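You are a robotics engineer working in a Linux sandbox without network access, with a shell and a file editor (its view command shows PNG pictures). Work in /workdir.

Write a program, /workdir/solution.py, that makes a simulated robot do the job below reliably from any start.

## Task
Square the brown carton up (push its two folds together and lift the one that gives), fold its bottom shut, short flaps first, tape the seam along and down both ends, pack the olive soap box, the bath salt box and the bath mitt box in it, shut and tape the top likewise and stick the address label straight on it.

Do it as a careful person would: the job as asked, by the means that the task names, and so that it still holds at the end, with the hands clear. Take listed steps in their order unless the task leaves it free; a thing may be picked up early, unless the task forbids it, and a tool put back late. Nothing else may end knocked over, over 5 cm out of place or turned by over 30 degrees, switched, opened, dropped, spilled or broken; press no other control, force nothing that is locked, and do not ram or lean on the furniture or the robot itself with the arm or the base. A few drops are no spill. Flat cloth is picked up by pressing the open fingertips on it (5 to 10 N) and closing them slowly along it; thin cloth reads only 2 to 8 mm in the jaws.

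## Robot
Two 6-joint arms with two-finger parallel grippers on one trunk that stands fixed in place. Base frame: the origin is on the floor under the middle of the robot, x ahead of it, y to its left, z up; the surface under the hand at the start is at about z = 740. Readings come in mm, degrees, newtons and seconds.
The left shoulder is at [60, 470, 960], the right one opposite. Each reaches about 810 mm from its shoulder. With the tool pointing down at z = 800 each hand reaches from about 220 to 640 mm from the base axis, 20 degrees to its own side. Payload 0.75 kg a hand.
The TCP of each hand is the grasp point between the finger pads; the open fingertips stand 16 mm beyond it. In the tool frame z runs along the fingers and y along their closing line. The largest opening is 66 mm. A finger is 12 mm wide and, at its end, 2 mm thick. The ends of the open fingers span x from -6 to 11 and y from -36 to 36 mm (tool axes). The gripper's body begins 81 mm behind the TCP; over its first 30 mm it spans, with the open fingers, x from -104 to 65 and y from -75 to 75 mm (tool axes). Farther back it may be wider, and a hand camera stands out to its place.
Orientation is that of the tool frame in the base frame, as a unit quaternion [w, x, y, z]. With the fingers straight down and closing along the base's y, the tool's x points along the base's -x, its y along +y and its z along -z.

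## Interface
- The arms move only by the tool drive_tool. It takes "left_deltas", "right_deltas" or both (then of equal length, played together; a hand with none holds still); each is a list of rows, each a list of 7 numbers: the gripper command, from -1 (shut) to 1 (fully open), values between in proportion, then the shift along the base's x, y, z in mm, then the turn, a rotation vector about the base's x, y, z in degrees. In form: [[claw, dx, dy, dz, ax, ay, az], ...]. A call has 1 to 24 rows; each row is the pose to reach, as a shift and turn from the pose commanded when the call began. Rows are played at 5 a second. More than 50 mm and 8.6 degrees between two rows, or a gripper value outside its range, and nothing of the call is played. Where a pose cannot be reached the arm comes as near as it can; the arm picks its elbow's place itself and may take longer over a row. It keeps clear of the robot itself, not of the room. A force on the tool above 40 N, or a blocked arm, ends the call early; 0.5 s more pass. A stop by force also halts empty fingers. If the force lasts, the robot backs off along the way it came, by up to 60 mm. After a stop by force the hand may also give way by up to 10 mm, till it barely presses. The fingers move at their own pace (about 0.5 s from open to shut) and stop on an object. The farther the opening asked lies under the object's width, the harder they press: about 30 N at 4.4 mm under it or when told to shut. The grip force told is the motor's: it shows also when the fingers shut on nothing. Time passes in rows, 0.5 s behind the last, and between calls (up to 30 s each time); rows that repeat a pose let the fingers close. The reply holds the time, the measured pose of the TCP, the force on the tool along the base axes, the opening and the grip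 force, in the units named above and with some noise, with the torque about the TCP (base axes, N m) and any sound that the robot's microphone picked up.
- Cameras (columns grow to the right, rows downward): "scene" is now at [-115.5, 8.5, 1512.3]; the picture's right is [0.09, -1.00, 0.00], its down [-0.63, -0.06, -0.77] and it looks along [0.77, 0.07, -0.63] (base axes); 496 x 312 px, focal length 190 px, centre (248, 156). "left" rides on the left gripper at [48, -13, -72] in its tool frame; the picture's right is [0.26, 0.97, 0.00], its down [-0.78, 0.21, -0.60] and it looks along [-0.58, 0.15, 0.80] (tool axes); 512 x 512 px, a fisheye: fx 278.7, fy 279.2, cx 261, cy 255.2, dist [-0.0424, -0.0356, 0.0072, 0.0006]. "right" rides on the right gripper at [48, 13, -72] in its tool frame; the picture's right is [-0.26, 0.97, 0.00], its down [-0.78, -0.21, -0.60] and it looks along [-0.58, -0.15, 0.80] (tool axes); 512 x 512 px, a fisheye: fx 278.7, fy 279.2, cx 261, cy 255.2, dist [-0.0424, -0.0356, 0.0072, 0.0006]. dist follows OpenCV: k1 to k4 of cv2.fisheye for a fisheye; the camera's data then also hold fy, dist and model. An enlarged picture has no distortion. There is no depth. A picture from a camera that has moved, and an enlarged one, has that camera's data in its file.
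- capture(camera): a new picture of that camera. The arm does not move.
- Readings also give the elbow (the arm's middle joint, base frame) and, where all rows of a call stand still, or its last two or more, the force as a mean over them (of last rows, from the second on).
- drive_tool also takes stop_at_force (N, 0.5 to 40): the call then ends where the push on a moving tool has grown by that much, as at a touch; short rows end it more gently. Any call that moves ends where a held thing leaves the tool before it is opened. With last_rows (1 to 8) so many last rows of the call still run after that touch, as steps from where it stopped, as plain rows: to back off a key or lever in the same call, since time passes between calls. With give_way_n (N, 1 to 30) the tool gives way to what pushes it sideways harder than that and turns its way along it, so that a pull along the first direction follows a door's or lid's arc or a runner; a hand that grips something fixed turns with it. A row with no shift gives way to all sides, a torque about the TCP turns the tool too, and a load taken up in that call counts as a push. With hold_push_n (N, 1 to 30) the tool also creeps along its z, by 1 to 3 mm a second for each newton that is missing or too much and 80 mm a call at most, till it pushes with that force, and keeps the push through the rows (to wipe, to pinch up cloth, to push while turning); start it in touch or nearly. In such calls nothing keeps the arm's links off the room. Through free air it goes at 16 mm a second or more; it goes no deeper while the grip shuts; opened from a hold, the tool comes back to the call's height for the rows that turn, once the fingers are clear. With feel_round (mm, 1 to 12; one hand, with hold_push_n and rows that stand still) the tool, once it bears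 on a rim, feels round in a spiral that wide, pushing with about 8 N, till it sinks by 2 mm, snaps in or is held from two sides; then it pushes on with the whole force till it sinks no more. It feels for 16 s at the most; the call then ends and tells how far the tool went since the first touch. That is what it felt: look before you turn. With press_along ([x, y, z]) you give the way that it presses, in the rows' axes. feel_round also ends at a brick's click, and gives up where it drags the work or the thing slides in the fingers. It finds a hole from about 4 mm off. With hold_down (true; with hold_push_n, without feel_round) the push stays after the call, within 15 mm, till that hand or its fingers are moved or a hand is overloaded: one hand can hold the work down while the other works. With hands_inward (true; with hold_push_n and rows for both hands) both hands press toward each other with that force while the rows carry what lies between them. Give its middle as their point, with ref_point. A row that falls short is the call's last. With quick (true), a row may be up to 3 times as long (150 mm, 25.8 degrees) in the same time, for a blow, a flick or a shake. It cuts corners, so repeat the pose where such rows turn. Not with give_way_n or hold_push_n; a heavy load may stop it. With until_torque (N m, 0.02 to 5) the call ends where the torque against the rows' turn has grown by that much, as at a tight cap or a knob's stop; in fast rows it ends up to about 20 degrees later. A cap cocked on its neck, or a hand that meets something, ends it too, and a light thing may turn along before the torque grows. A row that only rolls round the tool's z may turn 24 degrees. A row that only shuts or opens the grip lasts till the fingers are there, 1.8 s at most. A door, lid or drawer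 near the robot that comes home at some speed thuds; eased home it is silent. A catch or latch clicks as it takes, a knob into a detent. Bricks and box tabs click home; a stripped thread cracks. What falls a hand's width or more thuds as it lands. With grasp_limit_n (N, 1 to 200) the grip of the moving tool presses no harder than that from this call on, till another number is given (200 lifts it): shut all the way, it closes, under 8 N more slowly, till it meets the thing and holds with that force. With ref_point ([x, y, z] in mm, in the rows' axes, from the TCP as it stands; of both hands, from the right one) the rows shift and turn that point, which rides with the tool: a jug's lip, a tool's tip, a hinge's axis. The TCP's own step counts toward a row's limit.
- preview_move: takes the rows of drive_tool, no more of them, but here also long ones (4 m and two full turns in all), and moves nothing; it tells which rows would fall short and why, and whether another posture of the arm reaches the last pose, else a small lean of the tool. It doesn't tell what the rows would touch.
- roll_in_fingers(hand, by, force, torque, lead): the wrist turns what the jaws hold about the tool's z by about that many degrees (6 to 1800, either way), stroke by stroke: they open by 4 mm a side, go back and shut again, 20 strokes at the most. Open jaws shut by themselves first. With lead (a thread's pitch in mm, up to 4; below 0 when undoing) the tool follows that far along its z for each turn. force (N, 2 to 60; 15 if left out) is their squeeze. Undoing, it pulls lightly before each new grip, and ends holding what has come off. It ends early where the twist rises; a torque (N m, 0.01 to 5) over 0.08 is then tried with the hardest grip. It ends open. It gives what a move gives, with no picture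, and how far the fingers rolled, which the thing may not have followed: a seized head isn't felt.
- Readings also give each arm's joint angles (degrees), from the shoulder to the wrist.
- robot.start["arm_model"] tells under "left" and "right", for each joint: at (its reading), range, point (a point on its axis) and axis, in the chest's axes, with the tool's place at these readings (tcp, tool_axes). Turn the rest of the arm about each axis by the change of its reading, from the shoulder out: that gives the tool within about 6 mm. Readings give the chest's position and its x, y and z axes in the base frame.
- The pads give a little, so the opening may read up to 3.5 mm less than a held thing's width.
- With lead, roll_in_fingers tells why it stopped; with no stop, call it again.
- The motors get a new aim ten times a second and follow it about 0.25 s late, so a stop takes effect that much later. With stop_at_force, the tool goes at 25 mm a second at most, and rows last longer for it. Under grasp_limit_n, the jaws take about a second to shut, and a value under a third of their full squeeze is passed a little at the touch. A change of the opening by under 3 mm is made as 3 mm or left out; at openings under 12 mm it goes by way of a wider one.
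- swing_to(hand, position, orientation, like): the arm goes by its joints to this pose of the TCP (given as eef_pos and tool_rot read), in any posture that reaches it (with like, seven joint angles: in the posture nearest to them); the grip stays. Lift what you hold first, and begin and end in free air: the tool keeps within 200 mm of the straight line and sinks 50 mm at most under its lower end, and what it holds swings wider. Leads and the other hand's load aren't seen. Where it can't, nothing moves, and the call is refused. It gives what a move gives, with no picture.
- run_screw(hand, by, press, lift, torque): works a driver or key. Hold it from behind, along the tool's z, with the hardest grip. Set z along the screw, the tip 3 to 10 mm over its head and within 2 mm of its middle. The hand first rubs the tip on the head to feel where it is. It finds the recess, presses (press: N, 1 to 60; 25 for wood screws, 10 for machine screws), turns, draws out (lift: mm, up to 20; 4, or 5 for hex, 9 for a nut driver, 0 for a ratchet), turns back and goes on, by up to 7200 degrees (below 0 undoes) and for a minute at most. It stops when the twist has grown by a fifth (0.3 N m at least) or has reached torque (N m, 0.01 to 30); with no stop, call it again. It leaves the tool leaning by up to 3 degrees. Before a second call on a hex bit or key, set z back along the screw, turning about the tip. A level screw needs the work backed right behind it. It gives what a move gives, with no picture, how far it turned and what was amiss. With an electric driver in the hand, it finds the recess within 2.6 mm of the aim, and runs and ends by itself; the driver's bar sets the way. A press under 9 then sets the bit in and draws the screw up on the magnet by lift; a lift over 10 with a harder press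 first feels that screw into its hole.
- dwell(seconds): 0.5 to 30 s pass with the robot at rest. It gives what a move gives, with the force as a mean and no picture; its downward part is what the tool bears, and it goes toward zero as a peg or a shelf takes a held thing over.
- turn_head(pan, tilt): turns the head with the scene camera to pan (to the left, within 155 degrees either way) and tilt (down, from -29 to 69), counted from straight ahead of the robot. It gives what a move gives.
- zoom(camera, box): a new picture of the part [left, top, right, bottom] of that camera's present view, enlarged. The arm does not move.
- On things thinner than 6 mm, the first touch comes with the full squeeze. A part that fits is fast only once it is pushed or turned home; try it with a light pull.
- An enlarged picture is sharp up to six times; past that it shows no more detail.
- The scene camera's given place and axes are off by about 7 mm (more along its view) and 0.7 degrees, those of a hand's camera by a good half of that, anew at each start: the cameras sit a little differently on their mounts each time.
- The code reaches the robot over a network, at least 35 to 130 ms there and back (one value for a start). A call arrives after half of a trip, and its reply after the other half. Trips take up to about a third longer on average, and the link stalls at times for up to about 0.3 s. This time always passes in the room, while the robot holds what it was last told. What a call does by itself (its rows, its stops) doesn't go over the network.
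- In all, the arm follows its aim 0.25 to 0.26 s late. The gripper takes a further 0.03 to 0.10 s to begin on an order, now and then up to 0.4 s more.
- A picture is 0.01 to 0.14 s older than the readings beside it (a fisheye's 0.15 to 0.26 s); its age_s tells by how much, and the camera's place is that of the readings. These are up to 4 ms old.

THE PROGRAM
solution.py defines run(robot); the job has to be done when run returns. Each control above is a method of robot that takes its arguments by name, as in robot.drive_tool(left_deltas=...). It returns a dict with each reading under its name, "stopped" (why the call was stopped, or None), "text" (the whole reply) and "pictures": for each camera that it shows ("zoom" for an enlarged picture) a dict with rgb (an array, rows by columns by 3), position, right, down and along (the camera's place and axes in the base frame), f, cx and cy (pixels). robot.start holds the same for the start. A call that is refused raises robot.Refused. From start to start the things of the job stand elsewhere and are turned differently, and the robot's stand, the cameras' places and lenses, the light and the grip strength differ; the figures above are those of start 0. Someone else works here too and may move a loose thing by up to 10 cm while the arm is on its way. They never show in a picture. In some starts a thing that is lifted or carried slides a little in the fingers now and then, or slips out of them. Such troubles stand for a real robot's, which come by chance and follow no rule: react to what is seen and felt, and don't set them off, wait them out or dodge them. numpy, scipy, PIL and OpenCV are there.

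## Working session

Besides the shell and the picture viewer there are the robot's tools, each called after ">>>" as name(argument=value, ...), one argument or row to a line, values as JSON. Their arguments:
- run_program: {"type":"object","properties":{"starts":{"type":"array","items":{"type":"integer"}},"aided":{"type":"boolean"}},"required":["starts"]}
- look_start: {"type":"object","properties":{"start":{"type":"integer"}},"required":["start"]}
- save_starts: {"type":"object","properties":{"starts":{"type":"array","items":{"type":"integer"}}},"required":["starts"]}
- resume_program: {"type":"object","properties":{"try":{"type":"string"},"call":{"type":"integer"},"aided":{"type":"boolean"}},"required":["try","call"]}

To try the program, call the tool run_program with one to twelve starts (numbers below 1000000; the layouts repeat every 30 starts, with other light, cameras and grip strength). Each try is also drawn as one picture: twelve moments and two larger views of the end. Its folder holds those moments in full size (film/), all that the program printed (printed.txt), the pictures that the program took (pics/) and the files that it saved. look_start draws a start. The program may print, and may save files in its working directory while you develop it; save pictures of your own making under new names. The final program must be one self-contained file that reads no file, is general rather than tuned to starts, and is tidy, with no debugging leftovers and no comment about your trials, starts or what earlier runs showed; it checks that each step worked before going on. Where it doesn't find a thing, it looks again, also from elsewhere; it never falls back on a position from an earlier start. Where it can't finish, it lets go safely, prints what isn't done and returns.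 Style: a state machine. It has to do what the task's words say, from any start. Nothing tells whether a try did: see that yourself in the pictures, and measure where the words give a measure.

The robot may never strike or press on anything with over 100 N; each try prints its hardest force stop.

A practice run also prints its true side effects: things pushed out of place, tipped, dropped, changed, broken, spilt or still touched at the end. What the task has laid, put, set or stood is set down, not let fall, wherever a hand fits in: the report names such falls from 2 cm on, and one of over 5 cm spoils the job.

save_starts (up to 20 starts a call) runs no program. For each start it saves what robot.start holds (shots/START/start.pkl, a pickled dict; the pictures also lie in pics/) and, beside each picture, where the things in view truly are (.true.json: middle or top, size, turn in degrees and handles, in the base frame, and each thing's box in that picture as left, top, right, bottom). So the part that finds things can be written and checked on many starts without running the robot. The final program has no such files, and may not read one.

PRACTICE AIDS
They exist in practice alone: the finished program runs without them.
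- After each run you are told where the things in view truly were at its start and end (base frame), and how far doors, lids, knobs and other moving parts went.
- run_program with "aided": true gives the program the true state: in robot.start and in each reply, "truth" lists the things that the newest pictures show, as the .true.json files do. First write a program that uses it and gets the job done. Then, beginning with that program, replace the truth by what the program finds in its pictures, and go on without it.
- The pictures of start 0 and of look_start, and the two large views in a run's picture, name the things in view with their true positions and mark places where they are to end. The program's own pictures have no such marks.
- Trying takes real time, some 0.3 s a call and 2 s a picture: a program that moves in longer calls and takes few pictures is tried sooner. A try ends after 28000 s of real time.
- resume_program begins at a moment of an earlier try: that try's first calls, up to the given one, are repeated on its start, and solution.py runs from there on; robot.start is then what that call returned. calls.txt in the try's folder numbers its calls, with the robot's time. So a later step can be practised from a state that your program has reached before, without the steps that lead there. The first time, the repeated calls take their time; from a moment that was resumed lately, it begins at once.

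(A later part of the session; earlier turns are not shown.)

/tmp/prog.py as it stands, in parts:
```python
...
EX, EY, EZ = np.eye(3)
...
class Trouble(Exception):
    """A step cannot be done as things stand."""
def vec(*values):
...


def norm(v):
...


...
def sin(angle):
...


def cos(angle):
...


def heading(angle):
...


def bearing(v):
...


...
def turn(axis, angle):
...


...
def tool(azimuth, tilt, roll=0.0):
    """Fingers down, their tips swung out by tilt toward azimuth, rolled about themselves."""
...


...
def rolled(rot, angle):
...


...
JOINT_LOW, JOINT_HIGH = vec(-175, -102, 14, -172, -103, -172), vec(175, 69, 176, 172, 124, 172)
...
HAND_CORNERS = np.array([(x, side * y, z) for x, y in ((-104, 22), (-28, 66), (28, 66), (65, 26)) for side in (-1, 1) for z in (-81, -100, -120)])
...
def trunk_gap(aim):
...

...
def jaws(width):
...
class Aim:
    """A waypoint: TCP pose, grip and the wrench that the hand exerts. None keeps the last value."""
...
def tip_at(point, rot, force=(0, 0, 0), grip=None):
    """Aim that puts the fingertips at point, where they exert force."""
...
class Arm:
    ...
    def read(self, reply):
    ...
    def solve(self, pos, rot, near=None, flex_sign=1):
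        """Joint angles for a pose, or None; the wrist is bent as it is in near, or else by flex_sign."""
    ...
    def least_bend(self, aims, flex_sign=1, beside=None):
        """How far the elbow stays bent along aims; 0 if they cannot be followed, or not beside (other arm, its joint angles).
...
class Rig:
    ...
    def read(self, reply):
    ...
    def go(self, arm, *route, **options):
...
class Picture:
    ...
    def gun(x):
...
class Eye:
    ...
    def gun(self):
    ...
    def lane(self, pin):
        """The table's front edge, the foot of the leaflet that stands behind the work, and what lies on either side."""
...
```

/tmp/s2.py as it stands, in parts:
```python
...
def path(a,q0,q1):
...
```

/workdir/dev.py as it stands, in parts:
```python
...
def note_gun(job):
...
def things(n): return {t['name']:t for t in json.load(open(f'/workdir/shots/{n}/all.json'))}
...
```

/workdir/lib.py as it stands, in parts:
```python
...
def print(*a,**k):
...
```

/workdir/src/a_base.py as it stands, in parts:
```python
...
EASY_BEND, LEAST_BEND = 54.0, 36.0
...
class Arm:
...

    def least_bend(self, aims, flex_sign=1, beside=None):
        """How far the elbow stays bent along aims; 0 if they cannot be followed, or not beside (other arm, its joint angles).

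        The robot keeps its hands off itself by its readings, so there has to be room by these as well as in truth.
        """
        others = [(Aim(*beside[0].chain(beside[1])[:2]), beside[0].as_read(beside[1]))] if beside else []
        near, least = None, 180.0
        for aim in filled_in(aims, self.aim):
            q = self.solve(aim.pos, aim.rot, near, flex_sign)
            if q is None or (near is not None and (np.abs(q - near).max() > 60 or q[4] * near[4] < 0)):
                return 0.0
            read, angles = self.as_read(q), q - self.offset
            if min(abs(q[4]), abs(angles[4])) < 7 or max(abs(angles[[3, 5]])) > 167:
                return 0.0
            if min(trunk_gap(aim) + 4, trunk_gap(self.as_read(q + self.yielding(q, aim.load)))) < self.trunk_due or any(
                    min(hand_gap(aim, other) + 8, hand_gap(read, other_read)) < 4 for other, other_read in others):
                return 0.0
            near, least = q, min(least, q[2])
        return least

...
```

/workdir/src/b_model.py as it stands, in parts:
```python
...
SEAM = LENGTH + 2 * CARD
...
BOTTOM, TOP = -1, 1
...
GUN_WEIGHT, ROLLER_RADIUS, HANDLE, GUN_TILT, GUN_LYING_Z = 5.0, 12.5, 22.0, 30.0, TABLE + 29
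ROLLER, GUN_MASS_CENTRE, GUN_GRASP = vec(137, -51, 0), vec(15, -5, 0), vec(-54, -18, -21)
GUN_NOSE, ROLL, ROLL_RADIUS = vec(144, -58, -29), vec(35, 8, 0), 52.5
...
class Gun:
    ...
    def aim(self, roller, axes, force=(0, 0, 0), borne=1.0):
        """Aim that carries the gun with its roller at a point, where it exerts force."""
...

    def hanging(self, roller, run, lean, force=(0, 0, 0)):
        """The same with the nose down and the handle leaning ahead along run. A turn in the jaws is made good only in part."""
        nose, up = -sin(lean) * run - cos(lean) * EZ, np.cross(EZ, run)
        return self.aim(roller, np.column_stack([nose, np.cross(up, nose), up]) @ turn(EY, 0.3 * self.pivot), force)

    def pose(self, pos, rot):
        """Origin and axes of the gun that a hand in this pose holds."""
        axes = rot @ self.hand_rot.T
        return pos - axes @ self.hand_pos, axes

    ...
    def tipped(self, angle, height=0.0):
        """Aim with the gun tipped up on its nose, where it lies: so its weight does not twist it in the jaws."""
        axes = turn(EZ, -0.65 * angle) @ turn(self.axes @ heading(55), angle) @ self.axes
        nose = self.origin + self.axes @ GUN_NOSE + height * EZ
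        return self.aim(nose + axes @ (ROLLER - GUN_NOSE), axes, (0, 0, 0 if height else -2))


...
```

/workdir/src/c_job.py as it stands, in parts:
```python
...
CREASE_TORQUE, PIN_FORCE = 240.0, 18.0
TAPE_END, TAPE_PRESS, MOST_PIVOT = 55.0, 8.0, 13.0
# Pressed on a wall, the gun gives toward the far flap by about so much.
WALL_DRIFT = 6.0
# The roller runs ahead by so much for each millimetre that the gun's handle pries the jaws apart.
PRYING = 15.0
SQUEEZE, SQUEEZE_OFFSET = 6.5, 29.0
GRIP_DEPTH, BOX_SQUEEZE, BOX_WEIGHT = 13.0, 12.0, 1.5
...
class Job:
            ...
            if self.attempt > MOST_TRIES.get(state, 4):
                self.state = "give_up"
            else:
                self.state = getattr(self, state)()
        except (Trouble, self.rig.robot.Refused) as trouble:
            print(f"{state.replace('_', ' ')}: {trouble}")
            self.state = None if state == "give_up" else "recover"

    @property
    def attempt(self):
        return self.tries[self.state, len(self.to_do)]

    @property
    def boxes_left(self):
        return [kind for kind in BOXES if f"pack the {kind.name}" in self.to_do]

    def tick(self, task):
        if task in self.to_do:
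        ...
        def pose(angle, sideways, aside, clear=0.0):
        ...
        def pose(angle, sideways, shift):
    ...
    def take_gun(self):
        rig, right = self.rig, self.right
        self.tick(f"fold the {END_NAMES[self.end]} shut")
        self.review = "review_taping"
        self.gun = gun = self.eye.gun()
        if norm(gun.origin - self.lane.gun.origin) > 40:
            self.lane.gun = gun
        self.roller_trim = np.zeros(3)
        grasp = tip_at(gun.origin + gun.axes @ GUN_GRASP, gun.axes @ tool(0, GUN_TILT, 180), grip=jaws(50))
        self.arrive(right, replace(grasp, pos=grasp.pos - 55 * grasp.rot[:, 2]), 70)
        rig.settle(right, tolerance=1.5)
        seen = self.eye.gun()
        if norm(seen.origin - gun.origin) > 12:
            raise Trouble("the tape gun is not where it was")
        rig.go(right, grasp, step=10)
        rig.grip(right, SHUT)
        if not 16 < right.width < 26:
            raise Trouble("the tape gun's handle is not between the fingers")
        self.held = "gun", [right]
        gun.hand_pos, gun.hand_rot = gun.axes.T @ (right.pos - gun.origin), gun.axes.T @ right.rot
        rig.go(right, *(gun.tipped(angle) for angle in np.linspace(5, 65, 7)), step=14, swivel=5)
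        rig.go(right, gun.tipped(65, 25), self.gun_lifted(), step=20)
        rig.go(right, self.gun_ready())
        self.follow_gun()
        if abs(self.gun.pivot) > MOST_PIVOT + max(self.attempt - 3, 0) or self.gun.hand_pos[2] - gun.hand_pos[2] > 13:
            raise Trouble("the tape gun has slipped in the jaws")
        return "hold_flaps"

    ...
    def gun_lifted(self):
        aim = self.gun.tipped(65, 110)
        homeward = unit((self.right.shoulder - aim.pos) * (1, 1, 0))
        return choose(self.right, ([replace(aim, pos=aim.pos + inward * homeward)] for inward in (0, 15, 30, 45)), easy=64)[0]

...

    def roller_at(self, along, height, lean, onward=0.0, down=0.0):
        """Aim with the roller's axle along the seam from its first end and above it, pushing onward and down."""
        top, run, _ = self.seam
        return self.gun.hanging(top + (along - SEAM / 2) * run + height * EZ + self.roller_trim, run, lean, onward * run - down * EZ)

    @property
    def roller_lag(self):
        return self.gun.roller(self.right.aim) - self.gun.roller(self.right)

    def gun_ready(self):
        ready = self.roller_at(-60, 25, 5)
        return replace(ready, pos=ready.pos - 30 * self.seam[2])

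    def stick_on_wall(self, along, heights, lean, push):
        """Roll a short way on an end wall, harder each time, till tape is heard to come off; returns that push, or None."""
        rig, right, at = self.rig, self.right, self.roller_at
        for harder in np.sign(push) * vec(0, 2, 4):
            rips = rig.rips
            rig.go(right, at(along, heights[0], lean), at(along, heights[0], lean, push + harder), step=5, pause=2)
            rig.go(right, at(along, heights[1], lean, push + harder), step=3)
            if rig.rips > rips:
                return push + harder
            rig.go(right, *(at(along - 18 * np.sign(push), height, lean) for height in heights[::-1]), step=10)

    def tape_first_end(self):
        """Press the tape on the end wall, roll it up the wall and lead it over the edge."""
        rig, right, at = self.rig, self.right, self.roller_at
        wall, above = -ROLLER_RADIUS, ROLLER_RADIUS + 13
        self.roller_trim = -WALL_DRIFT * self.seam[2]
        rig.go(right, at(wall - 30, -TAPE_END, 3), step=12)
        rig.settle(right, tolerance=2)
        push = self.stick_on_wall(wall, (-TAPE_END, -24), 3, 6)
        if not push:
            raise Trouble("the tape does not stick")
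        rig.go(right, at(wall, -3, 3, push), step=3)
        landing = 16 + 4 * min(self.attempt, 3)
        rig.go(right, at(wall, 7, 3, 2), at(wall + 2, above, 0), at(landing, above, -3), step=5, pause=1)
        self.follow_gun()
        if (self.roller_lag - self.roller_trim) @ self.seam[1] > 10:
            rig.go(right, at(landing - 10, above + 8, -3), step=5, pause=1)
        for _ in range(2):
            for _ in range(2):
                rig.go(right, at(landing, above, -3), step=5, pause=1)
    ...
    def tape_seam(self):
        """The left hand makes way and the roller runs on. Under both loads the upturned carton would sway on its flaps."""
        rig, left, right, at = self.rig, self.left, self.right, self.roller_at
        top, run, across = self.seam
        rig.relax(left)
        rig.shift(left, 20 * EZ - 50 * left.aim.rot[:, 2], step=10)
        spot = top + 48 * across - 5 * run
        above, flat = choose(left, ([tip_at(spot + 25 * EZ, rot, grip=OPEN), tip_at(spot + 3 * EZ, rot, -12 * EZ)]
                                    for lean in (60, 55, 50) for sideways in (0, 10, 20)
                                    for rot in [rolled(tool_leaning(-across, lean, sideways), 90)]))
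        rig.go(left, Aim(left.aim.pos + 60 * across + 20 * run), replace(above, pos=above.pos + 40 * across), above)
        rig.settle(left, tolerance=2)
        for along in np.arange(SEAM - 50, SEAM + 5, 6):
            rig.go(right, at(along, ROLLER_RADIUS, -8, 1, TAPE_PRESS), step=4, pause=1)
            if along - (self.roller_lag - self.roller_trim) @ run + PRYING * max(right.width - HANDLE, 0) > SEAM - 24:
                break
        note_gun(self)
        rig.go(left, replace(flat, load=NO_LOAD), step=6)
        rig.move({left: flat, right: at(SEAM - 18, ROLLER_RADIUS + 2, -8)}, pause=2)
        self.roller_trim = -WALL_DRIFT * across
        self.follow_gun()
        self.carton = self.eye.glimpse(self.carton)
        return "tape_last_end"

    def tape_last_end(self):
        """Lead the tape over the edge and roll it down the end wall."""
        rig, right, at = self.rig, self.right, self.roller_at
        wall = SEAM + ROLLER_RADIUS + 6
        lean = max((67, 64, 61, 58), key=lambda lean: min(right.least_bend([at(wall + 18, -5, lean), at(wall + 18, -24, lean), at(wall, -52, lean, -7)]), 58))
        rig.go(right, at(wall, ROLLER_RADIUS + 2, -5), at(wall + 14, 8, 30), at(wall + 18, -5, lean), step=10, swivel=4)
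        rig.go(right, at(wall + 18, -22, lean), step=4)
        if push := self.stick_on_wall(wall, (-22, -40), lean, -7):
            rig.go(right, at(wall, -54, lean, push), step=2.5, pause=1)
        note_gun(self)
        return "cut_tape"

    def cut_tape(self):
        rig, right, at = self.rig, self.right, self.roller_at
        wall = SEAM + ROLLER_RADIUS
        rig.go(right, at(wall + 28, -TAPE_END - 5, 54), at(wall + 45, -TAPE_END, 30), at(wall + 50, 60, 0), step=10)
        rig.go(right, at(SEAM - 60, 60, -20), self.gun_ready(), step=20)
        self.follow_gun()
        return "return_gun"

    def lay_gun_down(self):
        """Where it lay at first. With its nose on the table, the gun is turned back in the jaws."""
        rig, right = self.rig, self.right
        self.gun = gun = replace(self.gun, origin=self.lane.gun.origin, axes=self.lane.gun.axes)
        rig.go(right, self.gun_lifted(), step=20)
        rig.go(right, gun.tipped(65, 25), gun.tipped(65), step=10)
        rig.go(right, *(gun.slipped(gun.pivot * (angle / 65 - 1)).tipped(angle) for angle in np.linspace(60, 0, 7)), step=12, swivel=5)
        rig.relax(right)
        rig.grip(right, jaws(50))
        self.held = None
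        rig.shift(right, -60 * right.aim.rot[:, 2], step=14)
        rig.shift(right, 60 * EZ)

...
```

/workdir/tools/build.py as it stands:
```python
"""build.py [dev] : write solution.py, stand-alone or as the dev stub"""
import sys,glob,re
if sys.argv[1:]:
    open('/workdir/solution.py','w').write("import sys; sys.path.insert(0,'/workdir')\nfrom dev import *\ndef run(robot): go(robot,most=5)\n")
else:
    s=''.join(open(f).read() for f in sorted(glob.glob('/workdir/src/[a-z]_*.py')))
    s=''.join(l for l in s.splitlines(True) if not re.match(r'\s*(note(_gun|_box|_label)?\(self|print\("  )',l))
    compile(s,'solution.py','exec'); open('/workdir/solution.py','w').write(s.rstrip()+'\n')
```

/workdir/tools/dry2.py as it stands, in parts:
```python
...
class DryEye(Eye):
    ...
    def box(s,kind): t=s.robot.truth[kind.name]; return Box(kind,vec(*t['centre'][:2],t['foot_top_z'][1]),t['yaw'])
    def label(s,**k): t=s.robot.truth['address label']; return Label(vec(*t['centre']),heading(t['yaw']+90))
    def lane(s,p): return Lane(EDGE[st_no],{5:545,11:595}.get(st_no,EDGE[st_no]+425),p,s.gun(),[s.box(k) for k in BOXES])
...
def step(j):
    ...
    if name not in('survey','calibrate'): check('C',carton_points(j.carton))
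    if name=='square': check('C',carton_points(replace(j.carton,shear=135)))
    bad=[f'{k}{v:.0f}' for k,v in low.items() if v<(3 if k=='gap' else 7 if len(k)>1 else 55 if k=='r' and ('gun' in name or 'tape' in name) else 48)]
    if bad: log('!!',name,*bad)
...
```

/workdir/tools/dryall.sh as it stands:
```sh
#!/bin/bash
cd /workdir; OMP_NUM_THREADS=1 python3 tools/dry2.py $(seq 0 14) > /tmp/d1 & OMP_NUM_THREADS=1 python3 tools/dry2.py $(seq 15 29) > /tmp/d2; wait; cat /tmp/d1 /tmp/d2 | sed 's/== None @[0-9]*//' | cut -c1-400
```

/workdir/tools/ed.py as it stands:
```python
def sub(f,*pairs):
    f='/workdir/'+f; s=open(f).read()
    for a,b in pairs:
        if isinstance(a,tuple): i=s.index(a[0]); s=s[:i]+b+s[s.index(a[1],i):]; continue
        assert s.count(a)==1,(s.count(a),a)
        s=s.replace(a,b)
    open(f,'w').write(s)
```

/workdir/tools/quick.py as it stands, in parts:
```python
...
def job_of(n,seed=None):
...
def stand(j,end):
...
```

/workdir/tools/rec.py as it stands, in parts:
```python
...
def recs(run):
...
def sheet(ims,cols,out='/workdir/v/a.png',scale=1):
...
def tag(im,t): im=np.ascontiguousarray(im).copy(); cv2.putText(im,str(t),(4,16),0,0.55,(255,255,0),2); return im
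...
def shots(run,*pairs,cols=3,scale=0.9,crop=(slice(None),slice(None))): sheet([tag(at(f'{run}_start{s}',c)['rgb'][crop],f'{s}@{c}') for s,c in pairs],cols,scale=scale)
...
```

```bash
cd /workdir
grep -n "  tape \[" runs/093_start191805/log.txt; cat tools/rec.py; python3 - <<'E'
import sys; sys.path.insert(0,'/workdir/tools')
from rec import *
print([(r['n'],r['kind']) for r in recs('093_start191805') if 255<r['n']<315])
E
```

```text
111:  tape [65, 64, 62, 63, 65, 65, 65, 38, -1, 0, 0, 0, 0, 0, 16, 31]
157:  tape [64, 64, 62, 64, 65, 64, 66, 65, 63, 63, 64, 62, 62, 35, 32, 31]
276:  tape [63, 63, 63, 63, 62, 63, 62, 62, 63, 60, 60, 59, 59, 13, 11, 9]
"""rec.py: load records of a run"""
import sys,pickle,glob; sys.path.insert(0,'/workdir')
from dev import *
import builtins; print=builtins.print
def recs(run):
    o=[]
    with open(f'/workdir/runs/{run}/rec.pkl','rb') as f:
        while True:
            try: o.append(pickle.load(f)); o[-1].setdefault('front',EDGE[int(run.split('start')[1])%30])
            except EOFError: return o
def pic(r): return Picture(r['camera'].corrected(r['error']),r['rgb'],r['col'],r.get('front',100))
def sheet(ims,cols,out='/workdir/v/a.png',scale=1):
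    ims=[cv2.resize(np.ascontiguousarray(i),None,fx=scale,fy=scale,interpolation=cv2.INTER_AREA if scale<1 else cv2.INTER_CUBIC) for i in ims]
    h,w=max(i.shape[0] for i in ims),max(i.shape[1] for i in ims); ims=[np.pad(i,((0,h-i.shape[0]),(0,w-i.shape[1]),(0,0))) for i in ims]
    while len(ims)%cols: ims.append(ims[0]*0)
    cv2.imwrite(out,np.vstack([np.hstack(ims[i:i+cols]) for i in range(0,len(ims),cols)])[...,::-1])
def tag(im,t): im=np.ascontiguousarray(im).copy(); cv2.putText(im,str(t),(4,16),0,0.55,(255,255,0),2); return im
def draw(im,cam,faces,col=(0,255,0)):
    for f in faces: cv2.polylines(im,[np.round(16*cam.project(f)).astype(np.int32)],True,col,1,cv2.LINE_AA,4)
    return im
_C={}
def at(run,call):
    if run not in _C: _C[run]=recs(run)
    return min(_C[run][::-1],key=lambda r:abs(r['call']-call))
def shots(run,*pairs,cols=3,scale=0.9,crop=(slice(None),slice(None))): sheet([tag(at(f'{run}_start{s}',c)['rgb'][crop],f'{s}@{c}') for s,c in pairs],cols,scale=scale)
def files(run,*nums,cols=4,scale=0.66,crop=(slice(None),slice(None))):
    ims=[]
    for n in nums:
        s,n=n if isinstance(n,tuple) else ('',n)
        ims.append(tag(cv2.imread(glob.glob(f'/workdir/runs/{run}{s}/pics/{n:03d}_*.png')[0])[...,::-1][crop],f'{s} {n}'))
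    sheet(ims,cols,scale=scale)Traceback (most recent call last):
  File "<stdin>", line 3, in <module>
KeyError: 'n'
```

```bash
cd /workdir && python3 - <<'E'
import sys; sys.path.insert(0,'/workdir/tools')
from rec import *
shots('093',(191805,265),(191805,268),(191805,279),(191805,282),(191805,308),(191805,346),cols=3,scale=0.9)
E
```

```text
(no output)
```

View /workdir/v/a.png

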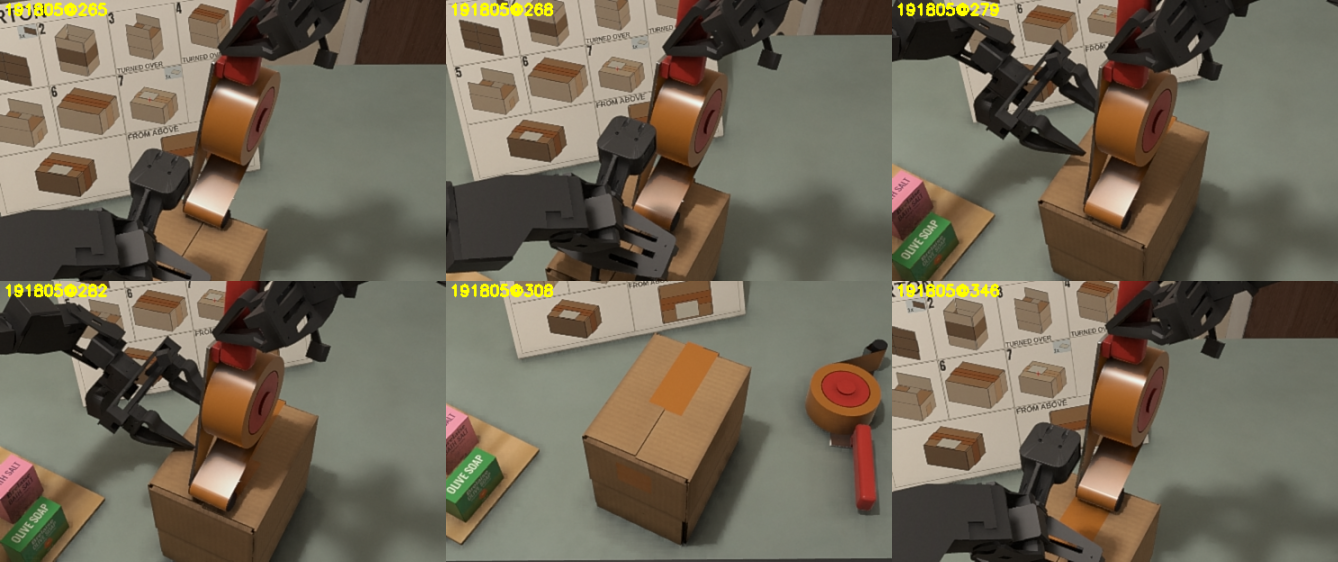

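```bash
cd /workdir && cat > /tmp/tipup.py <<'E'
import sys; sys.path.insert(0,'/workdir/tools')
import tempfile,os; os.chdir(tempfile.mkdtemp())
from quick import *
def tipped(s,angle,height,k,ax):
    axes = turn(EZ, -k * angle) @ turn(s.axes @ heading(ax), angle) @ s.axes
    nose = s.origin + s.axes @ GUN_NOSE + height * EZ
    return s.aim(nose + axes @ (ROLLER - GUN_NOSE), axes, (0, 0, 0 if height else -2))
J=[job_of(n,1) for n in range(30)]
for top in (65,75,82,88):
  for k in (0.5,0.65,0.8):
    for ax in (45,55,65):
        B=[];G=[];T=[]
        for j in J:
            g=replace(j.lane.gun); gr=tip_at(g.origin+g.axes@GUN_GRASP,g.axes@tool(0,GUN_TILT,180))
            g.hand_pos,g.hand_rot=g.axes.T@(gr.pos-g.origin),g.axes.T@gr.rot
            r=j.right; r.trunk_due=-50
            A=[tipped(g,a,0,k,ax) for a in np.linspace(0,top,9)]+[tipped(g,top,25,k,ax)]
            B.append(r.least_bend(A)); G.append(min(trunk_gap(a) for a in A))
            T.append(min((a.pos+HAND_CORNERS@a.rot.T)[:,2].min() for a in A[-3:])-740)
        B=np.sort(B); print(top,k,ax,'bend',B[:5].round(),'gap',np.sort(G)[:3].round(),'table',round(min(T)))
E
python3 /tmp/tipup.py
```

```text
65 0.5 45 bend [0. 0. 0. 0. 0.] gap [16. 21. 21.] table 171
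65 0.5 55 bend [ 0.  0.  0. 57. 68.] gap [16. 21. 21.] table 196
65 0.5 65 bend [0. 0. 0. 0. 0.] gap [16. 21. 21.] table 214
65 0.65 45 bend [0. 0. 0. 0. 0.] gap [16. 21. 21.] table 171
65 0.65 55 bend [ 0.  0.  0. 63. 73.] gap [16. 21. 21.] table 196
65 0.65 65 bend [0. 0. 0. 0. 0.] gap [16. 21. 21.] table 214
65 0.8 45 bend [ 0.  0. 80. 85. 90.] gap [16. 21. 21.] table 171
65 0.8 55 bend [ 0.  0.  0. 64. 71.] gap [16. 21. 21.] table 196
65 0.8 65 bend [ 0.  0.  0.  0. 29.] gap [16. 21. 21.] table 214
75 0.5 45 bend [0. 0. 0. 0. 0.] gap [16. 21. 21.] table 161
75 0.5 55 bend [0. 0. 0. 0. 0.] gap [16. 21. 21.] table 189
75 0.5 65 bend [0. 0. 0. 0. 0.] gap [16. 21. 21.] table 204
75 0.65 45 bend [0. 0. 0. 0. 0.] gap [16. 21. 21.] table 161
75 0.65 55 bend [0. 0. 0. 0. 0.] gap [16. 21. 21.] table 189
75 0.65 65 bend [0. 0. 0. 0. 0.] gap [16. 21. 21.] table 204
75 0.8 45 bend [0. 0. 0. 0. 0.] gap [16. 21. 21.] table 161
75 0.8 55 bend [0. 0. 0. 0. 0.] gap [16. 21. 21.] table 189
75 0.8 65 bend [0. 0. 0. 0. 0.] gap [16. 21. 21.] table 204
82 0.5 45 bend [0. 0. 0. 0. 0.] gap [16. 21. 21.] table 152
82 0.5 55 bend [0. 0. 0. 0. 0.] gap [16. 21. 21.] table 180
82 0.5 65 bend [0. 0. 0. 0. 0.] gap [16. 21. 21.] table 194
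82 0.65 45 bend [0. 0. 0. 0. 0.] gap [16. 21. 21.] table 152
82 0.65 55 bend [0. 0. 0. 0. 0.] gap [16. 21. 21.] table 180
82 0.65 65 bend [0. 0. 0. 0. 0.] gap [16. 21. 21.] table 194
82 0.8 45 bend [0. 0. 0. 0. 0.] gap [16. 21. 21.] table 152
82 0.8 55 bend [0. 0. 0. 0. 0.] gap [16. 21. 21.] table 180
82 0.8 65 bend [0. 0. 0. 0. 0.] gap [16. 21. 21.] table 194
88 0.5 45 bend [0. 0. 0. 0. 0.] gap [16. 21. 21.] table 142
88 0.5 55 bend [0. 0. 0. 0. 0.] gap [16. 21. 21.] table 168
88 0.5 65 bend [0. 0. 0. 0. 0.] gap [16. 21. 21.] table 183
88 0.65 45 bend [0. 0. 0. 0. 0.] gap [16. 21. 21.] table 142
88 0.65 55 bend [0. 0. 0. 0. 0.] gap [16. 21. 21.] table 168
88 0.65 65 bend [0. 0. 0. 0. 0.] gap [16. 21. 21.] table 183
88 0.8 45 bend [0. 0. 0. 0. 0.] gap [16. 21. 21.] table 142
88 0.8 55 bend [0. 0. 0. 0. 0.] gap [16. 21. 21.] table 168
88 0.8 65 bend [0. 0. 0. 0. 0.] gap [16. 21. 21.] table 183
```

```bash
cd /workdir && cat > /tmp/tipup2.py <<'E'
exec(open('/tmp/tipup.py').read().split('J=[')[0])
for n in (16,10,3,8,6):
    j=job_of(n); stand(j,BOTTOM); g=j.gun=replace(j.lane.gun); gr=tip_at(g.origin+g.axes@GUN_GRASP,g.axes@tool(0,GUN_TILT,180))
    g.hand_pos,g.hand_rot=g.axes.T@(gr.pos-g.origin),g.axes.T@gr.rot; r=j.right; q=None; o=[]
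    for a in [tipped(g,a,0,.65,55) for a in (0,30,50,65,75,85)]+[tipped(g,65,110,.65,55),j.gun_ready()]:
        q2=r.solve(a.pos,a.rot,q); q=q if q2 is None else q2; o.append('None' if q2 is None else ii(q[2:]))
    print(n,ii(g.origin),round(bearing(g.axes[:,0])),*o)
E
python3 /tmp/tipup2.py
```

```text
16 (441,-326,769) -11 (139,-95,22,-42) (119,-170,-33,50) (112,-144,-45,37) (112,-126,-51,29) (115,-114,-54,22) (120,-102,-58,14) (101,-136,-64,47) (82,-141,-37,128)
10 (425,-163,769) -2 (119,-63,28,-66) (102,3,39,-113) (98,30,43,-125) (103,52,43,-137) (108,69,44,-149) (116,87,46,-162) (91,40,56,-119) (75,35,38,-47)
3 (432,-338,769) -8 (143,-108,20,-34) (122,-168,-33,43) (114,-144,-47,32) (113,-127,-54,26) (115,-116,-58,20) (119,-105,-62,13) (101,-136,-67,43) (82,-141,-37,128)
8 (489,-354,769) -11 (133,-96,18,-51) (111,-168,-37,42) (101,-146,-50,35) (100,-130,-56,31) (103,-118,-59,26) (107,-106,-61,19) (89,-137,-69,46) (78,-134,-45,118)
6 (420,-310,769) 0 (144,-117,19,-29) (122,-166,-33,37) (112,-144,-49,29) (111,-128,-57,24) (112,-118,-61,20) (116,-107,-65,14) (99,-136,-70,41) (82,-141,-37,128)
```

```bash
cd /workdir && python3 - <<'E'
import sys; sys.path.insert(0,'tools')
from ed import sub
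sub('src/b_model.py',
(("    def hanging(self","    def pose(self"),'''    def hanging(self, roller, run, lean, force=(0, 0, 0), bank=0.0):
        """The same with the nose down and the handle leaning ahead along run."""
        nose, up = -sin(lean) * run - cos(lean) * EZ, np.cross(EZ, run)
        return self.aim(roller, np.column_stack([nose, np.cross(up, nose), up]) @ turn(EY, bank), force)

'''))
sub('src/c_job.py',
(("# The roller runs ahead by so much","SQUEEZE, SQUEEZE_OFFSET"),'''# For each millimetre that the gun's handle pries the jaws apart, the gun turns by so much and its roller runs so far ahead.
PRY_TURN, PRY_RUN = 3.8, 15.0
'''),
("TAPE_END, TAPE_PRESS, MOST_PIVOT = 55.0, 8.0, 13.0","TAPE_END, TAPE_PRESS, MOST_PIVOT, ON_NOSE = 55.0, 8.0, 13.0, 80.0"),
("PRYING * max(right.width - HANDLE, 0) > SEAM - 24","PRY_RUN * self.prying > SEAM - 24"),
("for angle in np.linspace(5, 65, 7)), step=14, swivel=5)","for angle in np.linspace(5, ON_NOSE, 9)), step=14, swivel=5)"),
("rig.go(right, gun.tipped(65, 25), self.gun_lifted(), step=20)","rig.go(right, gun.tipped(ON_NOSE, 25), self.gun_lifted(), step=20)"),
("aim = self.gun.tipped(65, 110)","aim = self.gun.tipped(ON_NOSE, 110)"),
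("gun.tipped(65, 25), gun.tipped(65), step=10)","gun.tipped(ON_NOSE, 25), gun.tipped(ON_NOSE), step=10)"),
("(angle / 65 - 1)).tipped(angle) for angle in np.linspace(60, 0, 7))","(angle / ON_NOSE - 1)).tipped(angle) for angle in np.linspace(ON_NOSE, 0, 10)[1:])"),
(("    def roller_at(self","    @property\n    def roller_lag"),'''    def roller_at(self, along, height, lean, onward=0.0, down=0.0):
        """Aim with the roller's axle along the seam from its first end and above it, pushing onward and down.

        Beyond the ends, the arm's reach allows to make good only part of a large turn of the gun in the jaws.
        """
        top, run, _ = self.seam
        bank = 0.0 if 0 < along < SEAM else 0.7 * max(self.gun.pivot - 7, 0)
        roller = top + (along - SEAM / 2) * run + height * EZ + self.roller_trim
        return self.gun.hanging(roller, run, lean, onward * run - down * EZ, bank)

    @property
    def prying(self):
        return max(self.right.width - HANDLE, 0)

'''),
(("    def stick_on_wall(self","    def tape_first_end"),'''    def stick_on_first_wall(self):
        """Roll a short way up the wall, harder each time, till tape is heard to come off; returns that push."""
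        rig, right, at = self.rig, self.right, self.roller_at
        wall, low, high = -ROLLER_RADIUS, -TAPE_END, -24
        for push in (6, 8, 10):
            rips = rig.rips
            rig.go(right, at(wall, low, 3), at(wall, low, 3, push), step=5, pause=2)
            rig.go(right, at(wall, high, 3, push), step=3)
            if rig.rips > rips:
                return push
            rig.go(right, at(wall - 18, high, 3), at(wall - 18, low, 3), step=10)
        raise Trouble("the tape does not stick")

'''),
('''        push = self.stick_on_wall(wall, (-TAPE_END, -24), 3, 6)
        if not push:
            raise Trouble("the tape does not stick")
''','''        push = self.stick_on_first_wall()
'''),
(("    def tape_last_end(self","    def cut_tape"),'''    def tape_last_end(self):
        """Lead the tape over the edge, push harder till it is heard to stick, and roll it down the end wall."""
        rig, right, at = self.rig, self.right, self.roller_at
        wall = SEAM + ROLLER_RADIUS + 6
        leans = (74, 70, 67, 64, 61, 58)[2 * (self.end == TOP):]
        lean = max(leans, key=lambda lean: min(right.least_bend([at(wall + 10, 2, lean), at(wall, -14, lean, -7)]), 58))

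        def pushing(height, push):
            """The hand rolls back by as much as the gun has given way in the jaws."""
            aim = at(wall, height, lean, -push)
            return replace(aim, rot=rolled(aim.rot, -PRY_TURN * self.prying))

        rig.go(right, at(wall - 4, ROLLER_RADIUS + 2, -5), at(wall + 8, 10, 30), at(wall + 10, 2, lean), step=10, swivel=4)
        rig.go(right, at(wall + 10, -14, lean), step=4)
        rips, push = rig.rips, 2.0
        while rig.rips == rips and push < 11:
            before = self.prying
            rig.go(right, pushing(-17, push), step=4, swivel=2, pause=2)
            print("  push", push, right.width, right.lag)
            push += 1.5 if self.prying < before + 0.5 else 0.3
        for height in (-28, -40, -52):
            rig.go(right, pushing(height, max(push, 7)), step=2.5, swivel=2)
            print("  down", push, right.width, right.lag)
        rig.go(right, Aim(), pause=1)
        note_gun(self)
        return "cut_tape"

'''))
E
grep -n "stick_on_wall\|PRYING" src/*.py; OFF=1 tools/dryall.sh 2>&1 | cut -c1-260 | grep -v "^[0-9]* *$" | grep -v "^5 "
```

```text
0   tape_last_end gap-6;
1   hand_over r>long7;  tape_last_end gap-6;
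2   tape_last_end gap-6;
3   take_gun G>feed1;  return_gun G>feed1;  take_gun G>feed1;  tape_last_end gap-6;  return_gun G>feed1;
4   tape_last_end gap-6;
6   take_gun gap1;  return_gun gap1;  take_gun gap1;  tape_last_end gap-6;  return_gun gap1;
7   take_gun r>carton6;  return_gun r>carton5;  tape_last_end gap-6;
8   take_gun G>feed-5;  return_gun G>feed-5;  take_gun G>feed-5;  tape_last_end gap-6;  return_gun G>feed-5;
9   take_gun G>feed2;  return_gun G>feed2;  take_gun G>feed2;  tape_last_end gap-6;  return_gun G>feed2;
10   raise_flap r>table6;  tape_last_end gap-6;
11   open_carton r>gun5;  tape_last_end gap-6;
12   turn_over l>mitt4;  tape_last_end gap-6;
13   tape_last_end gap-6;
14   tape_last_end gap-6;
15   tape_last_end gap-6;
16   tape_last_end gap-6;
17   hand_over r>long7;  tape_last_end gap-6;
18   turn_over r>gun3;  tape_last_end gap-6;
19   tape_last_end gap-6;
20   tape_last_end gap-6;
21   hand_over r>long5;  turn_over r>gun3;
22   raise_flap r>table6;  tape_last_end gap-6;
23   tape_last_end gap-6;
24   fold_short_flaps r>long5;  fold_near_flap Srh>C(19@13)0;  fold_short_flaps r>long3;
25   tape_last_end gap-6;
26   hand_over r>long5;  tape_last_end gap-6;
27   fold_short_flaps r>long5;  fold_near_flap Srh>C(19@13)0;  fold_short_flaps r>long3;
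28   tape_last_end gap-6;
29   tape_last_end gap-6;
```

```bash
cd /workdir && cat > /tmp/tipup3.py <<'E'
exec(open('/tmp/tipup.py').read().split('J=[')[0])
def boxdist(P,c,size,yaw):
    q=np.abs((P-c)@turn(EZ,yaw))-np.asarray(size)/2; d=np.linalg.norm(np.maximum(q,0),axis=1)+np.minimum(q.max(1),0); return d.min(),d.argmin()
GUNP=np.vstack([[ROLL+52.5*heading(a)+z*EZ for a in range(0,360,20) for z in(-26,26)],g3(L(-153,-35,5),(-29,-7),(-15,15)),g3((125,150),(-63,-25),(-29,26))])
J=[job_of(n,1) for n in range(30)]
for top,k,ax in ((65,.65,55),(80,.65,55),(80,.5,55),(80,.8,55),(80,.65,65),(80,.5,65),(80,.8,65),(80,.65,75),(80,.5,75),(80,.35,75)):
    R=[];Q=[]
    for n,j in enumerate(J):
        l=things(n)['address label']
        g=replace(j.lane.gun); gr=tip_at(g.origin+g.axes@GUN_GRASP,g.axes@tool(0,GUN_TILT,180))
        g.hand_pos,g.hand_rot=g.axes.T@(gr.pos-g.origin),g.axes.T@gr.rot; o=[]; q=None; r=j.right
        for a,h in [(a,0) for a in L(0,top,17)]+[(top,25),(top,60)]:
            A=tipped(g,a,h,k,ax); p,G=g.pose(A.pos,A.rot)
            d,i=boxdist(p+GUNP@G.T,vec(*l['centre'][:2],777)+38*heading(l['yaw']+90),(120,118,75),l['yaw']); o.append((round(d),int(a),ii(GUNP[i])))
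            q2=r.solve(A.pos,A.rot,q)
            if q2 is None: Q.append((0,n)); break
            Q.append((round(min(np.minimum(q2-r.offset-JOINT_LOW,JOINT_HIGH-q2+r.offset)[3:].min(),q2[2]-55)),n)); q=q2
        R.append((*min(o),n))
    print(top,k,ax,sorted(R)[:3],sorted(set(Q))[:4])
E
python3 /tmp/tipup3.py
```

```text
65 0.65 55 [(4, 65, '(125,-63,26)', 8), (11, 65, '(125,-63,26)', 3), (11, 65, '(125,-63,26)', 9)] [(4, 27), (8, 27), (9, 27), (10, 27)]
80 0.65 55 [(-5, 80, '(125,-63,26)', 8), (1, 80, '(125,-63,26)', 3), (2, 80, '(125,-63,26)', 9)] [(6, 11), (7, 9), (8, 11), (10, 3)]
80 0.5 55 [(3, 80, '(125,-63,26)', 8), (10, 80, '(125,-63,26)', 3), (10, 80, '(125,-63,26)', 9)] [(0, 27), (4, 11), (4, 27), (5, 9)]
80 0.8 55 [(-11, 80, '(125,-63,26)', 8), (-3, 80, '(125,-63,26)', 9), (1, 70, '(125,-63,26)', 3)] [(8, 9), (8, 11), (9, 27), (10, 27)]
80 0.65 65 [(4, 80, '(125,-63,26)', 8), (11, 80, '(125,-63,26)', 3), (11, 80, '(125,-63,26)', 9)] [(-32, 27), (-31, 27), (-29, 27), (-27, 27)]
80 0.5 65 [(14, 80, '(125,-63,26)', 8), (20, 80, '(125,-63,26)', 9), (21, 80, '(125,-63,26)', 3)] [(-36, 24), (-29, 25), (-27, 24), (-26, 1)]
80 0.8 65 [(-4, 80, '(125,-63,26)', 8), (2, 80, '(125,-63,26)', 3), (3, 80, '(125,-63,26)', 9)] [(-21, 27), (-20, 27), (-19, 27), (-16, 27)]
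80 0.65 75 [(15, 80, '(125,-63,26)', 8), (21, 80, '(125,-63,26)', 9), (22, 80, '(125,-63,26)', 3)] [(-35, 7), (-32, 4), (-28, 7), (-28, 29)]
80 0.5 75 [(26, 80, '(125,-63,26)', 8), (27, 0, '(125,-63,-29)', 6), (32, 80, '(125,-63,26)', 9)] [(-36, 8), (-35, 7), (-35, 29), (-33, 11)]
80 0.35 75 [(27, 0, '(125,-63,-29)', 6), (27, 5, '(125,-63,26)', 8), (36, 0, '(125,-63,-29)', 10)] [(-37, 24), (-36, 2), (-33, 5), (-33, 10)]
```

```bash
cd /workdir && python3 - <<'E'
import sys; sys.path.insert(0,'/workdir/tools')
from rec import *
R=recs('093_start35'); print([(r['call'],r['kind']) for r in R if r['call']>600 and r['call']<660])
print({k:(t['centre'],t['size'],t['yaw']) for k,t in things(5).items() if 'label' in k or 'gun' in k})
for n in (3,8,9): print(n,{k:(t['centre'],t['size'],t['yaw']) for k,t in things(n).items() if 'label' in k or 'gun' in k})
ims=[tag(r['rgb'],r['call']) for r in R if r['kind'] in('address label','label') and r['call']>600][:2]
ims+=[tag(r['rgb'],r['call']) for r in recs('093_start202029') if r['kind'] in('address label','label') and r['call']>600][:1]
sheet(ims,3)
E
```

```text
[(606, 'held gun'), (610, 'held gun'), (623, 'carton'), (624, 'tape'), (626, 'address label'), (632, 'address label'), (637, 'held label'), (640, 'held label'), (642, 'carton'), (648, 'confirm'), (651, 'held label'), (655, 'held label'), (658, 'held label')]
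{'address label': ([405.0, -412.0, 815.0], [60.0, 90.0, 0.0], -83.0), 'red tape gun': ([424.0, -241.0, 769.0], [307.0, 125.0, 58.0], 3.0)}
3 {'address label': ([475.0, -552.0, 815.0], [60.0, 90.0, 0.0], -69.0), 'red tape gun': ([432.0, -338.0, 769.0], [307.0, 125.0, 58.0], -8.0)}
8 {'address label': ([525.0, -557.0, 815.0], [60.0, 90.0, 0.0], -70.0), 'red tape gun': ([489.0, -354.0, 769.0], [307.0, 125.0, 58.0], -11.0)}
9 {'address label': ([462.0, -558.0, 815.0], [60.0, 90.0, 0.0], -67.0), 'red tape gun': ([433.0, -336.0, 769.0], [307.0, 125.0, 58.0], -14.0)}
```

View /workdir/v/a.png

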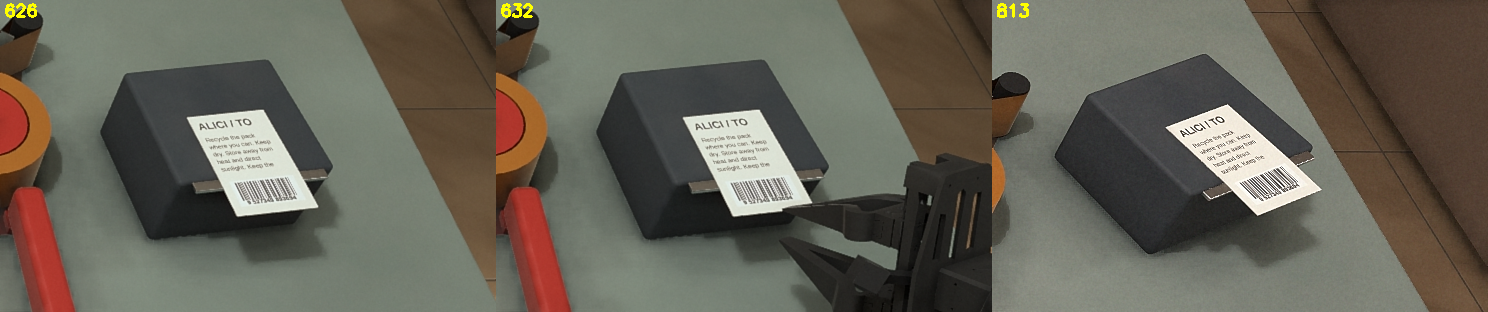

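```bash
cd /workdir && python3 - <<'E'
import sys; sys.path.insert(0,'tools')
from ed import sub
sub('src/b_model.py',
("""        \"\"\"Aim with the gun tipped up on its nose, where it lies: so its weight does not twist it in the jaws.\"\"\"""",
"""        \"\"\"Aim with the gun tipped up on its nose, a little aside from the feeder: so its weight does not twist it in the jaws.\"\"\""""),
("nose = self.origin + self.axes @ GUN_NOSE + height * EZ","nose = self.origin + self.axes @ (GUN_NOSE + min(0.3 * angle, 12) * EY) + height * EZ"))
E
sed -i "s/if v<(3 if k=='gap' else/if v<((-8 if 'last_end' in name else 3) if k=='gap' else/" tools/dry2.py
OFF=1 tools/dryall.sh 2>&1 | cut -c1-260 | grep -v "^[0-9]* *$" | grep -v "^5 "; echo; PIV=13 SEED=1 OFF=1 tools/dryall.sh 2>&1 | cut -c1-260 | grep -E "gun|tape" | grep -v "^5 "
```

```text
1   hand_over r>long7;
4   take_gun r>carton7;
6   take_gun gap1;  return_gun gap1;  take_gun gap1;  return_gun gap1;
7   take_gun r>carton4;  return_gun r>carton2;
8   take_gun G>feed1;  return_gun G>feed1;  take_gun G>feed1;  return_gun G>feed1;
10   raise_flap r>table6;
11   open_carton r>gun5;
12   turn_over l>mitt4;
17   hand_over r>long7;
18   return_gun r>carton6;  turn_over r>gun3;
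21   hand_over r>long5;  turn_over r>gun3;
22   raise_flap r>table6;
24   fold_short_flaps r>long5;  fold_near_flap Srh>C(19@13)0;  fold_short_flaps r>long3;
26   hand_over r>long5;
27   fold_short_flaps r>long5;  fold_near_flap Srh>C(19@13)0;  fold_short_flaps r>long3;

0   tape_first_end r52;  tape_last_end r49;
1   raise_flap gap3;  hand_over r>long7;  tape_first_end r55;
4   take_gun r>carton7;  tape_last_end r53;  return_gun r>carton4;
6   take_gun gap1;  return_gun gap1;  take_gun gap1;  return_gun gap1;
7   take_gun r>carton4;  tape_last_end r53;  return_gun r>carton6;
8   take_gun G>feed1;  return_gun G>feed1;  take_gun G>feed1;  return_gun G>feed1;
10   raise_flap r>table6;  tape_first_end r53;  tape_last_end r50;
11   open_carton r>gun3;  make_room C>leaf6;  make_room C>leaf6;  square C>leaf6;
18   return_gun r>carton6;  turn_over r>gun3;
21   hand_over r>long5;  tape_first_end r48;  tape_last_end r45;  cut_tape r52;  turn_over r>gun3;  tape_last_end r54;
24   raise_flap r>table6;  fold_short_flaps r>long5;  fold_near_flap Srh>C(22@14)0;  tape_first_end r35;  tape_seam r50;  tape_last_end r45;  cut_tape r44;  fold_short_flaps r>long3;  tape_first_end r54;  tape_last_end r54;
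27   raise_flap r>table6;  fold_short_flaps r>long5;  fold_near_flap Srh>C(19@13)0;  tape_first_end r34;  tape_seam r49;  tape_last_end r45;  cut_tape r43;  fold_short_flaps r>long3;  tape_first_end r54;  tape_last_end r54;
29   open_carton r>gun6;
```

```bash
cd /workdir && python3 - <<'E'
import sys; sys.path.insert(0,'tools')
from ed import sub
sub('src/b_model.py',("min(0.3 * angle, 12) * EY","angle / 6 * EY"))
sub('src/c_job.py',
("Beyond the ends, the arm's reach allows to make good only part of a large turn of the gun in the jaws.","A turn of the gun in the jaws is made good as far as the arm's reach allows."),
(("        bank = 0.0 if 0 < along","    @property\n    def prying"),'''        roller = top + (along - SEAM / 2) * run + height * EZ + self.roller_trim
        aims = [self.gun.hanging(roller, run, lean, onward * run - down * EZ, share * self.gun.pivot) for share in (0, 0.15, 0.3, 0.45)]
        return max(aims, key=lambda aim: min(self.right.bend(aim), EASY_BEND))

'''))
sub('src/a_base.py',("    def least_bend(self, aims,","""    def bend(self, aim):
        q = self.solve(aim.pos, aim.rot, self.planned)
        return 0.0 if q is None else q[2]

    def least_bend(self, aims,"""))
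E
OFF=1 tools/dryall.sh 2>&1 | cut -c1-260 | grep -E "gun|tape"  | grep -v "^5 "; echo; PIV=13 SEED=1 OFF=1 tools/dryall.sh 2>&1 | cut -c1-260 | grep -E "tape" | grep -v "^5 "; grep -E "^== (take_gun|tape_last_end)" runs/093_start{202029,809200,221746}/log.txt | head -30 | tr '\n' ' ' | sed 's/runs.093_start//g; s/.log.txt:==//g'
```

```text
6   take_gun gap1;  return_gun gap1;  take_gun gap1;  return_gun gap1;
7   take_gun r>carton4;  return_gun r>carton2;
8   take_gun G>feed1;  return_gun G>feed1;  take_gun G>feed1;  return_gun G>feed1;
11   open_carton r>gun5;
18   return_gun r>carton7;  turn_over r>gun3;
21   hand_over r>long5;  turn_over r>gun3;

0   tape_first_end r55;  tape_last_end r54;  cut_tape r55;  tape_last_end r54;
1   raise_flap gap3;  hand_over r>long7;  tape_first_end r55;
2   tape_last_end r54;  cut_tape r54;
3   tape_last_end r54;  cut_tape r54;
4   tape_last_end r54;  cut_tape r55;  return_gun r>carton6;
6   take_gun gap1;  tape_last_end r54;  cut_tape r54;  return_gun gap1;  take_gun gap1;  return_gun gap1;
7   take_gun r>carton4;  tape_last_end r55;  cut_tape r55;  return_gun r>carton5;
9   tape_last_end r54;
10   raise_flap r>table6;  tape_last_end r55;  cut_tape r54;
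11   open_carton r>gun3;  make_room C>leaf6;  make_room C>leaf6;  square C>leaf6;  tape_last_end r55;
12   tape_last_end r54;  cut_tape r54;
13   tape_last_end r54;  cut_tape r54;
14   tape_last_end r54;  cut_tape r54;
15   tape_last_end r54;  cut_tape r54;
16   tape_last_end r54;  cut_tape r54;
17   hand_over r>long7;  cut_tape r54;
18   tape_last_end r54;  cut_tape r54;  turn_over r>gun3;
19   tape_last_end r54;  cut_tape r54;
20   tape_last_end r54;  cut_tape r54;
21   hand_over r>long5;  tape_first_end r54;  tape_last_end r51;  cut_tape r54;  turn_over r>gun3;
22   tape_last_end r55;
23   tape_last_end r54;  cut_tape r54;
24   raise_flap r>table6;  fold_short_flaps r>long5;  fold_near_flap Srh>C(22@14)0;  tape_first_end r55;  tape_last_end r51;  cut_tape r55;  fold_short_flaps r>long3;
26   hand_over r>long5;  tape_last_end r55;
27   raise_flap r>table6;  fold_short_flaps r>long5;  fold_near_flap Srh>C(19@13)0;  tape_first_end r54;  tape_last_end r51;  cut_tape r55;  fold_short_flaps r>long3;
28   tape_last_end r54;  cut_tape r54;
29   open_carton r>gun6;  tape_last_end r54;  cut_tape r54;
202029 take_gun @235 202029 tape_last_end @283 202029 take_gun @316 202029 tape_last_end @363 202029 take_gun @396 202029 tape_last_end @454 202029 take_gun @481 202029 tape_last_end @545 202029 take_gun @738 202029 tape_last_end @786 809200 take_gun @247 809200 tape_last_end @299 809200 take_gun @497 809200 tape_last_end @548 809200 take_gun @575 809200 tape_last_end @624 809200 take_gun @651 809200 tape_last_end @700 809200 take_gun @727 809200 tape_last_end @777 221746 take_gun @226 221746 take_gun @251 221746 take_gun @276 221746 take_gun @301 221746 take_gun @328 
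```

```bash
cd /workdir
python3 tools/build.py dev
```

```text
(no output)
```

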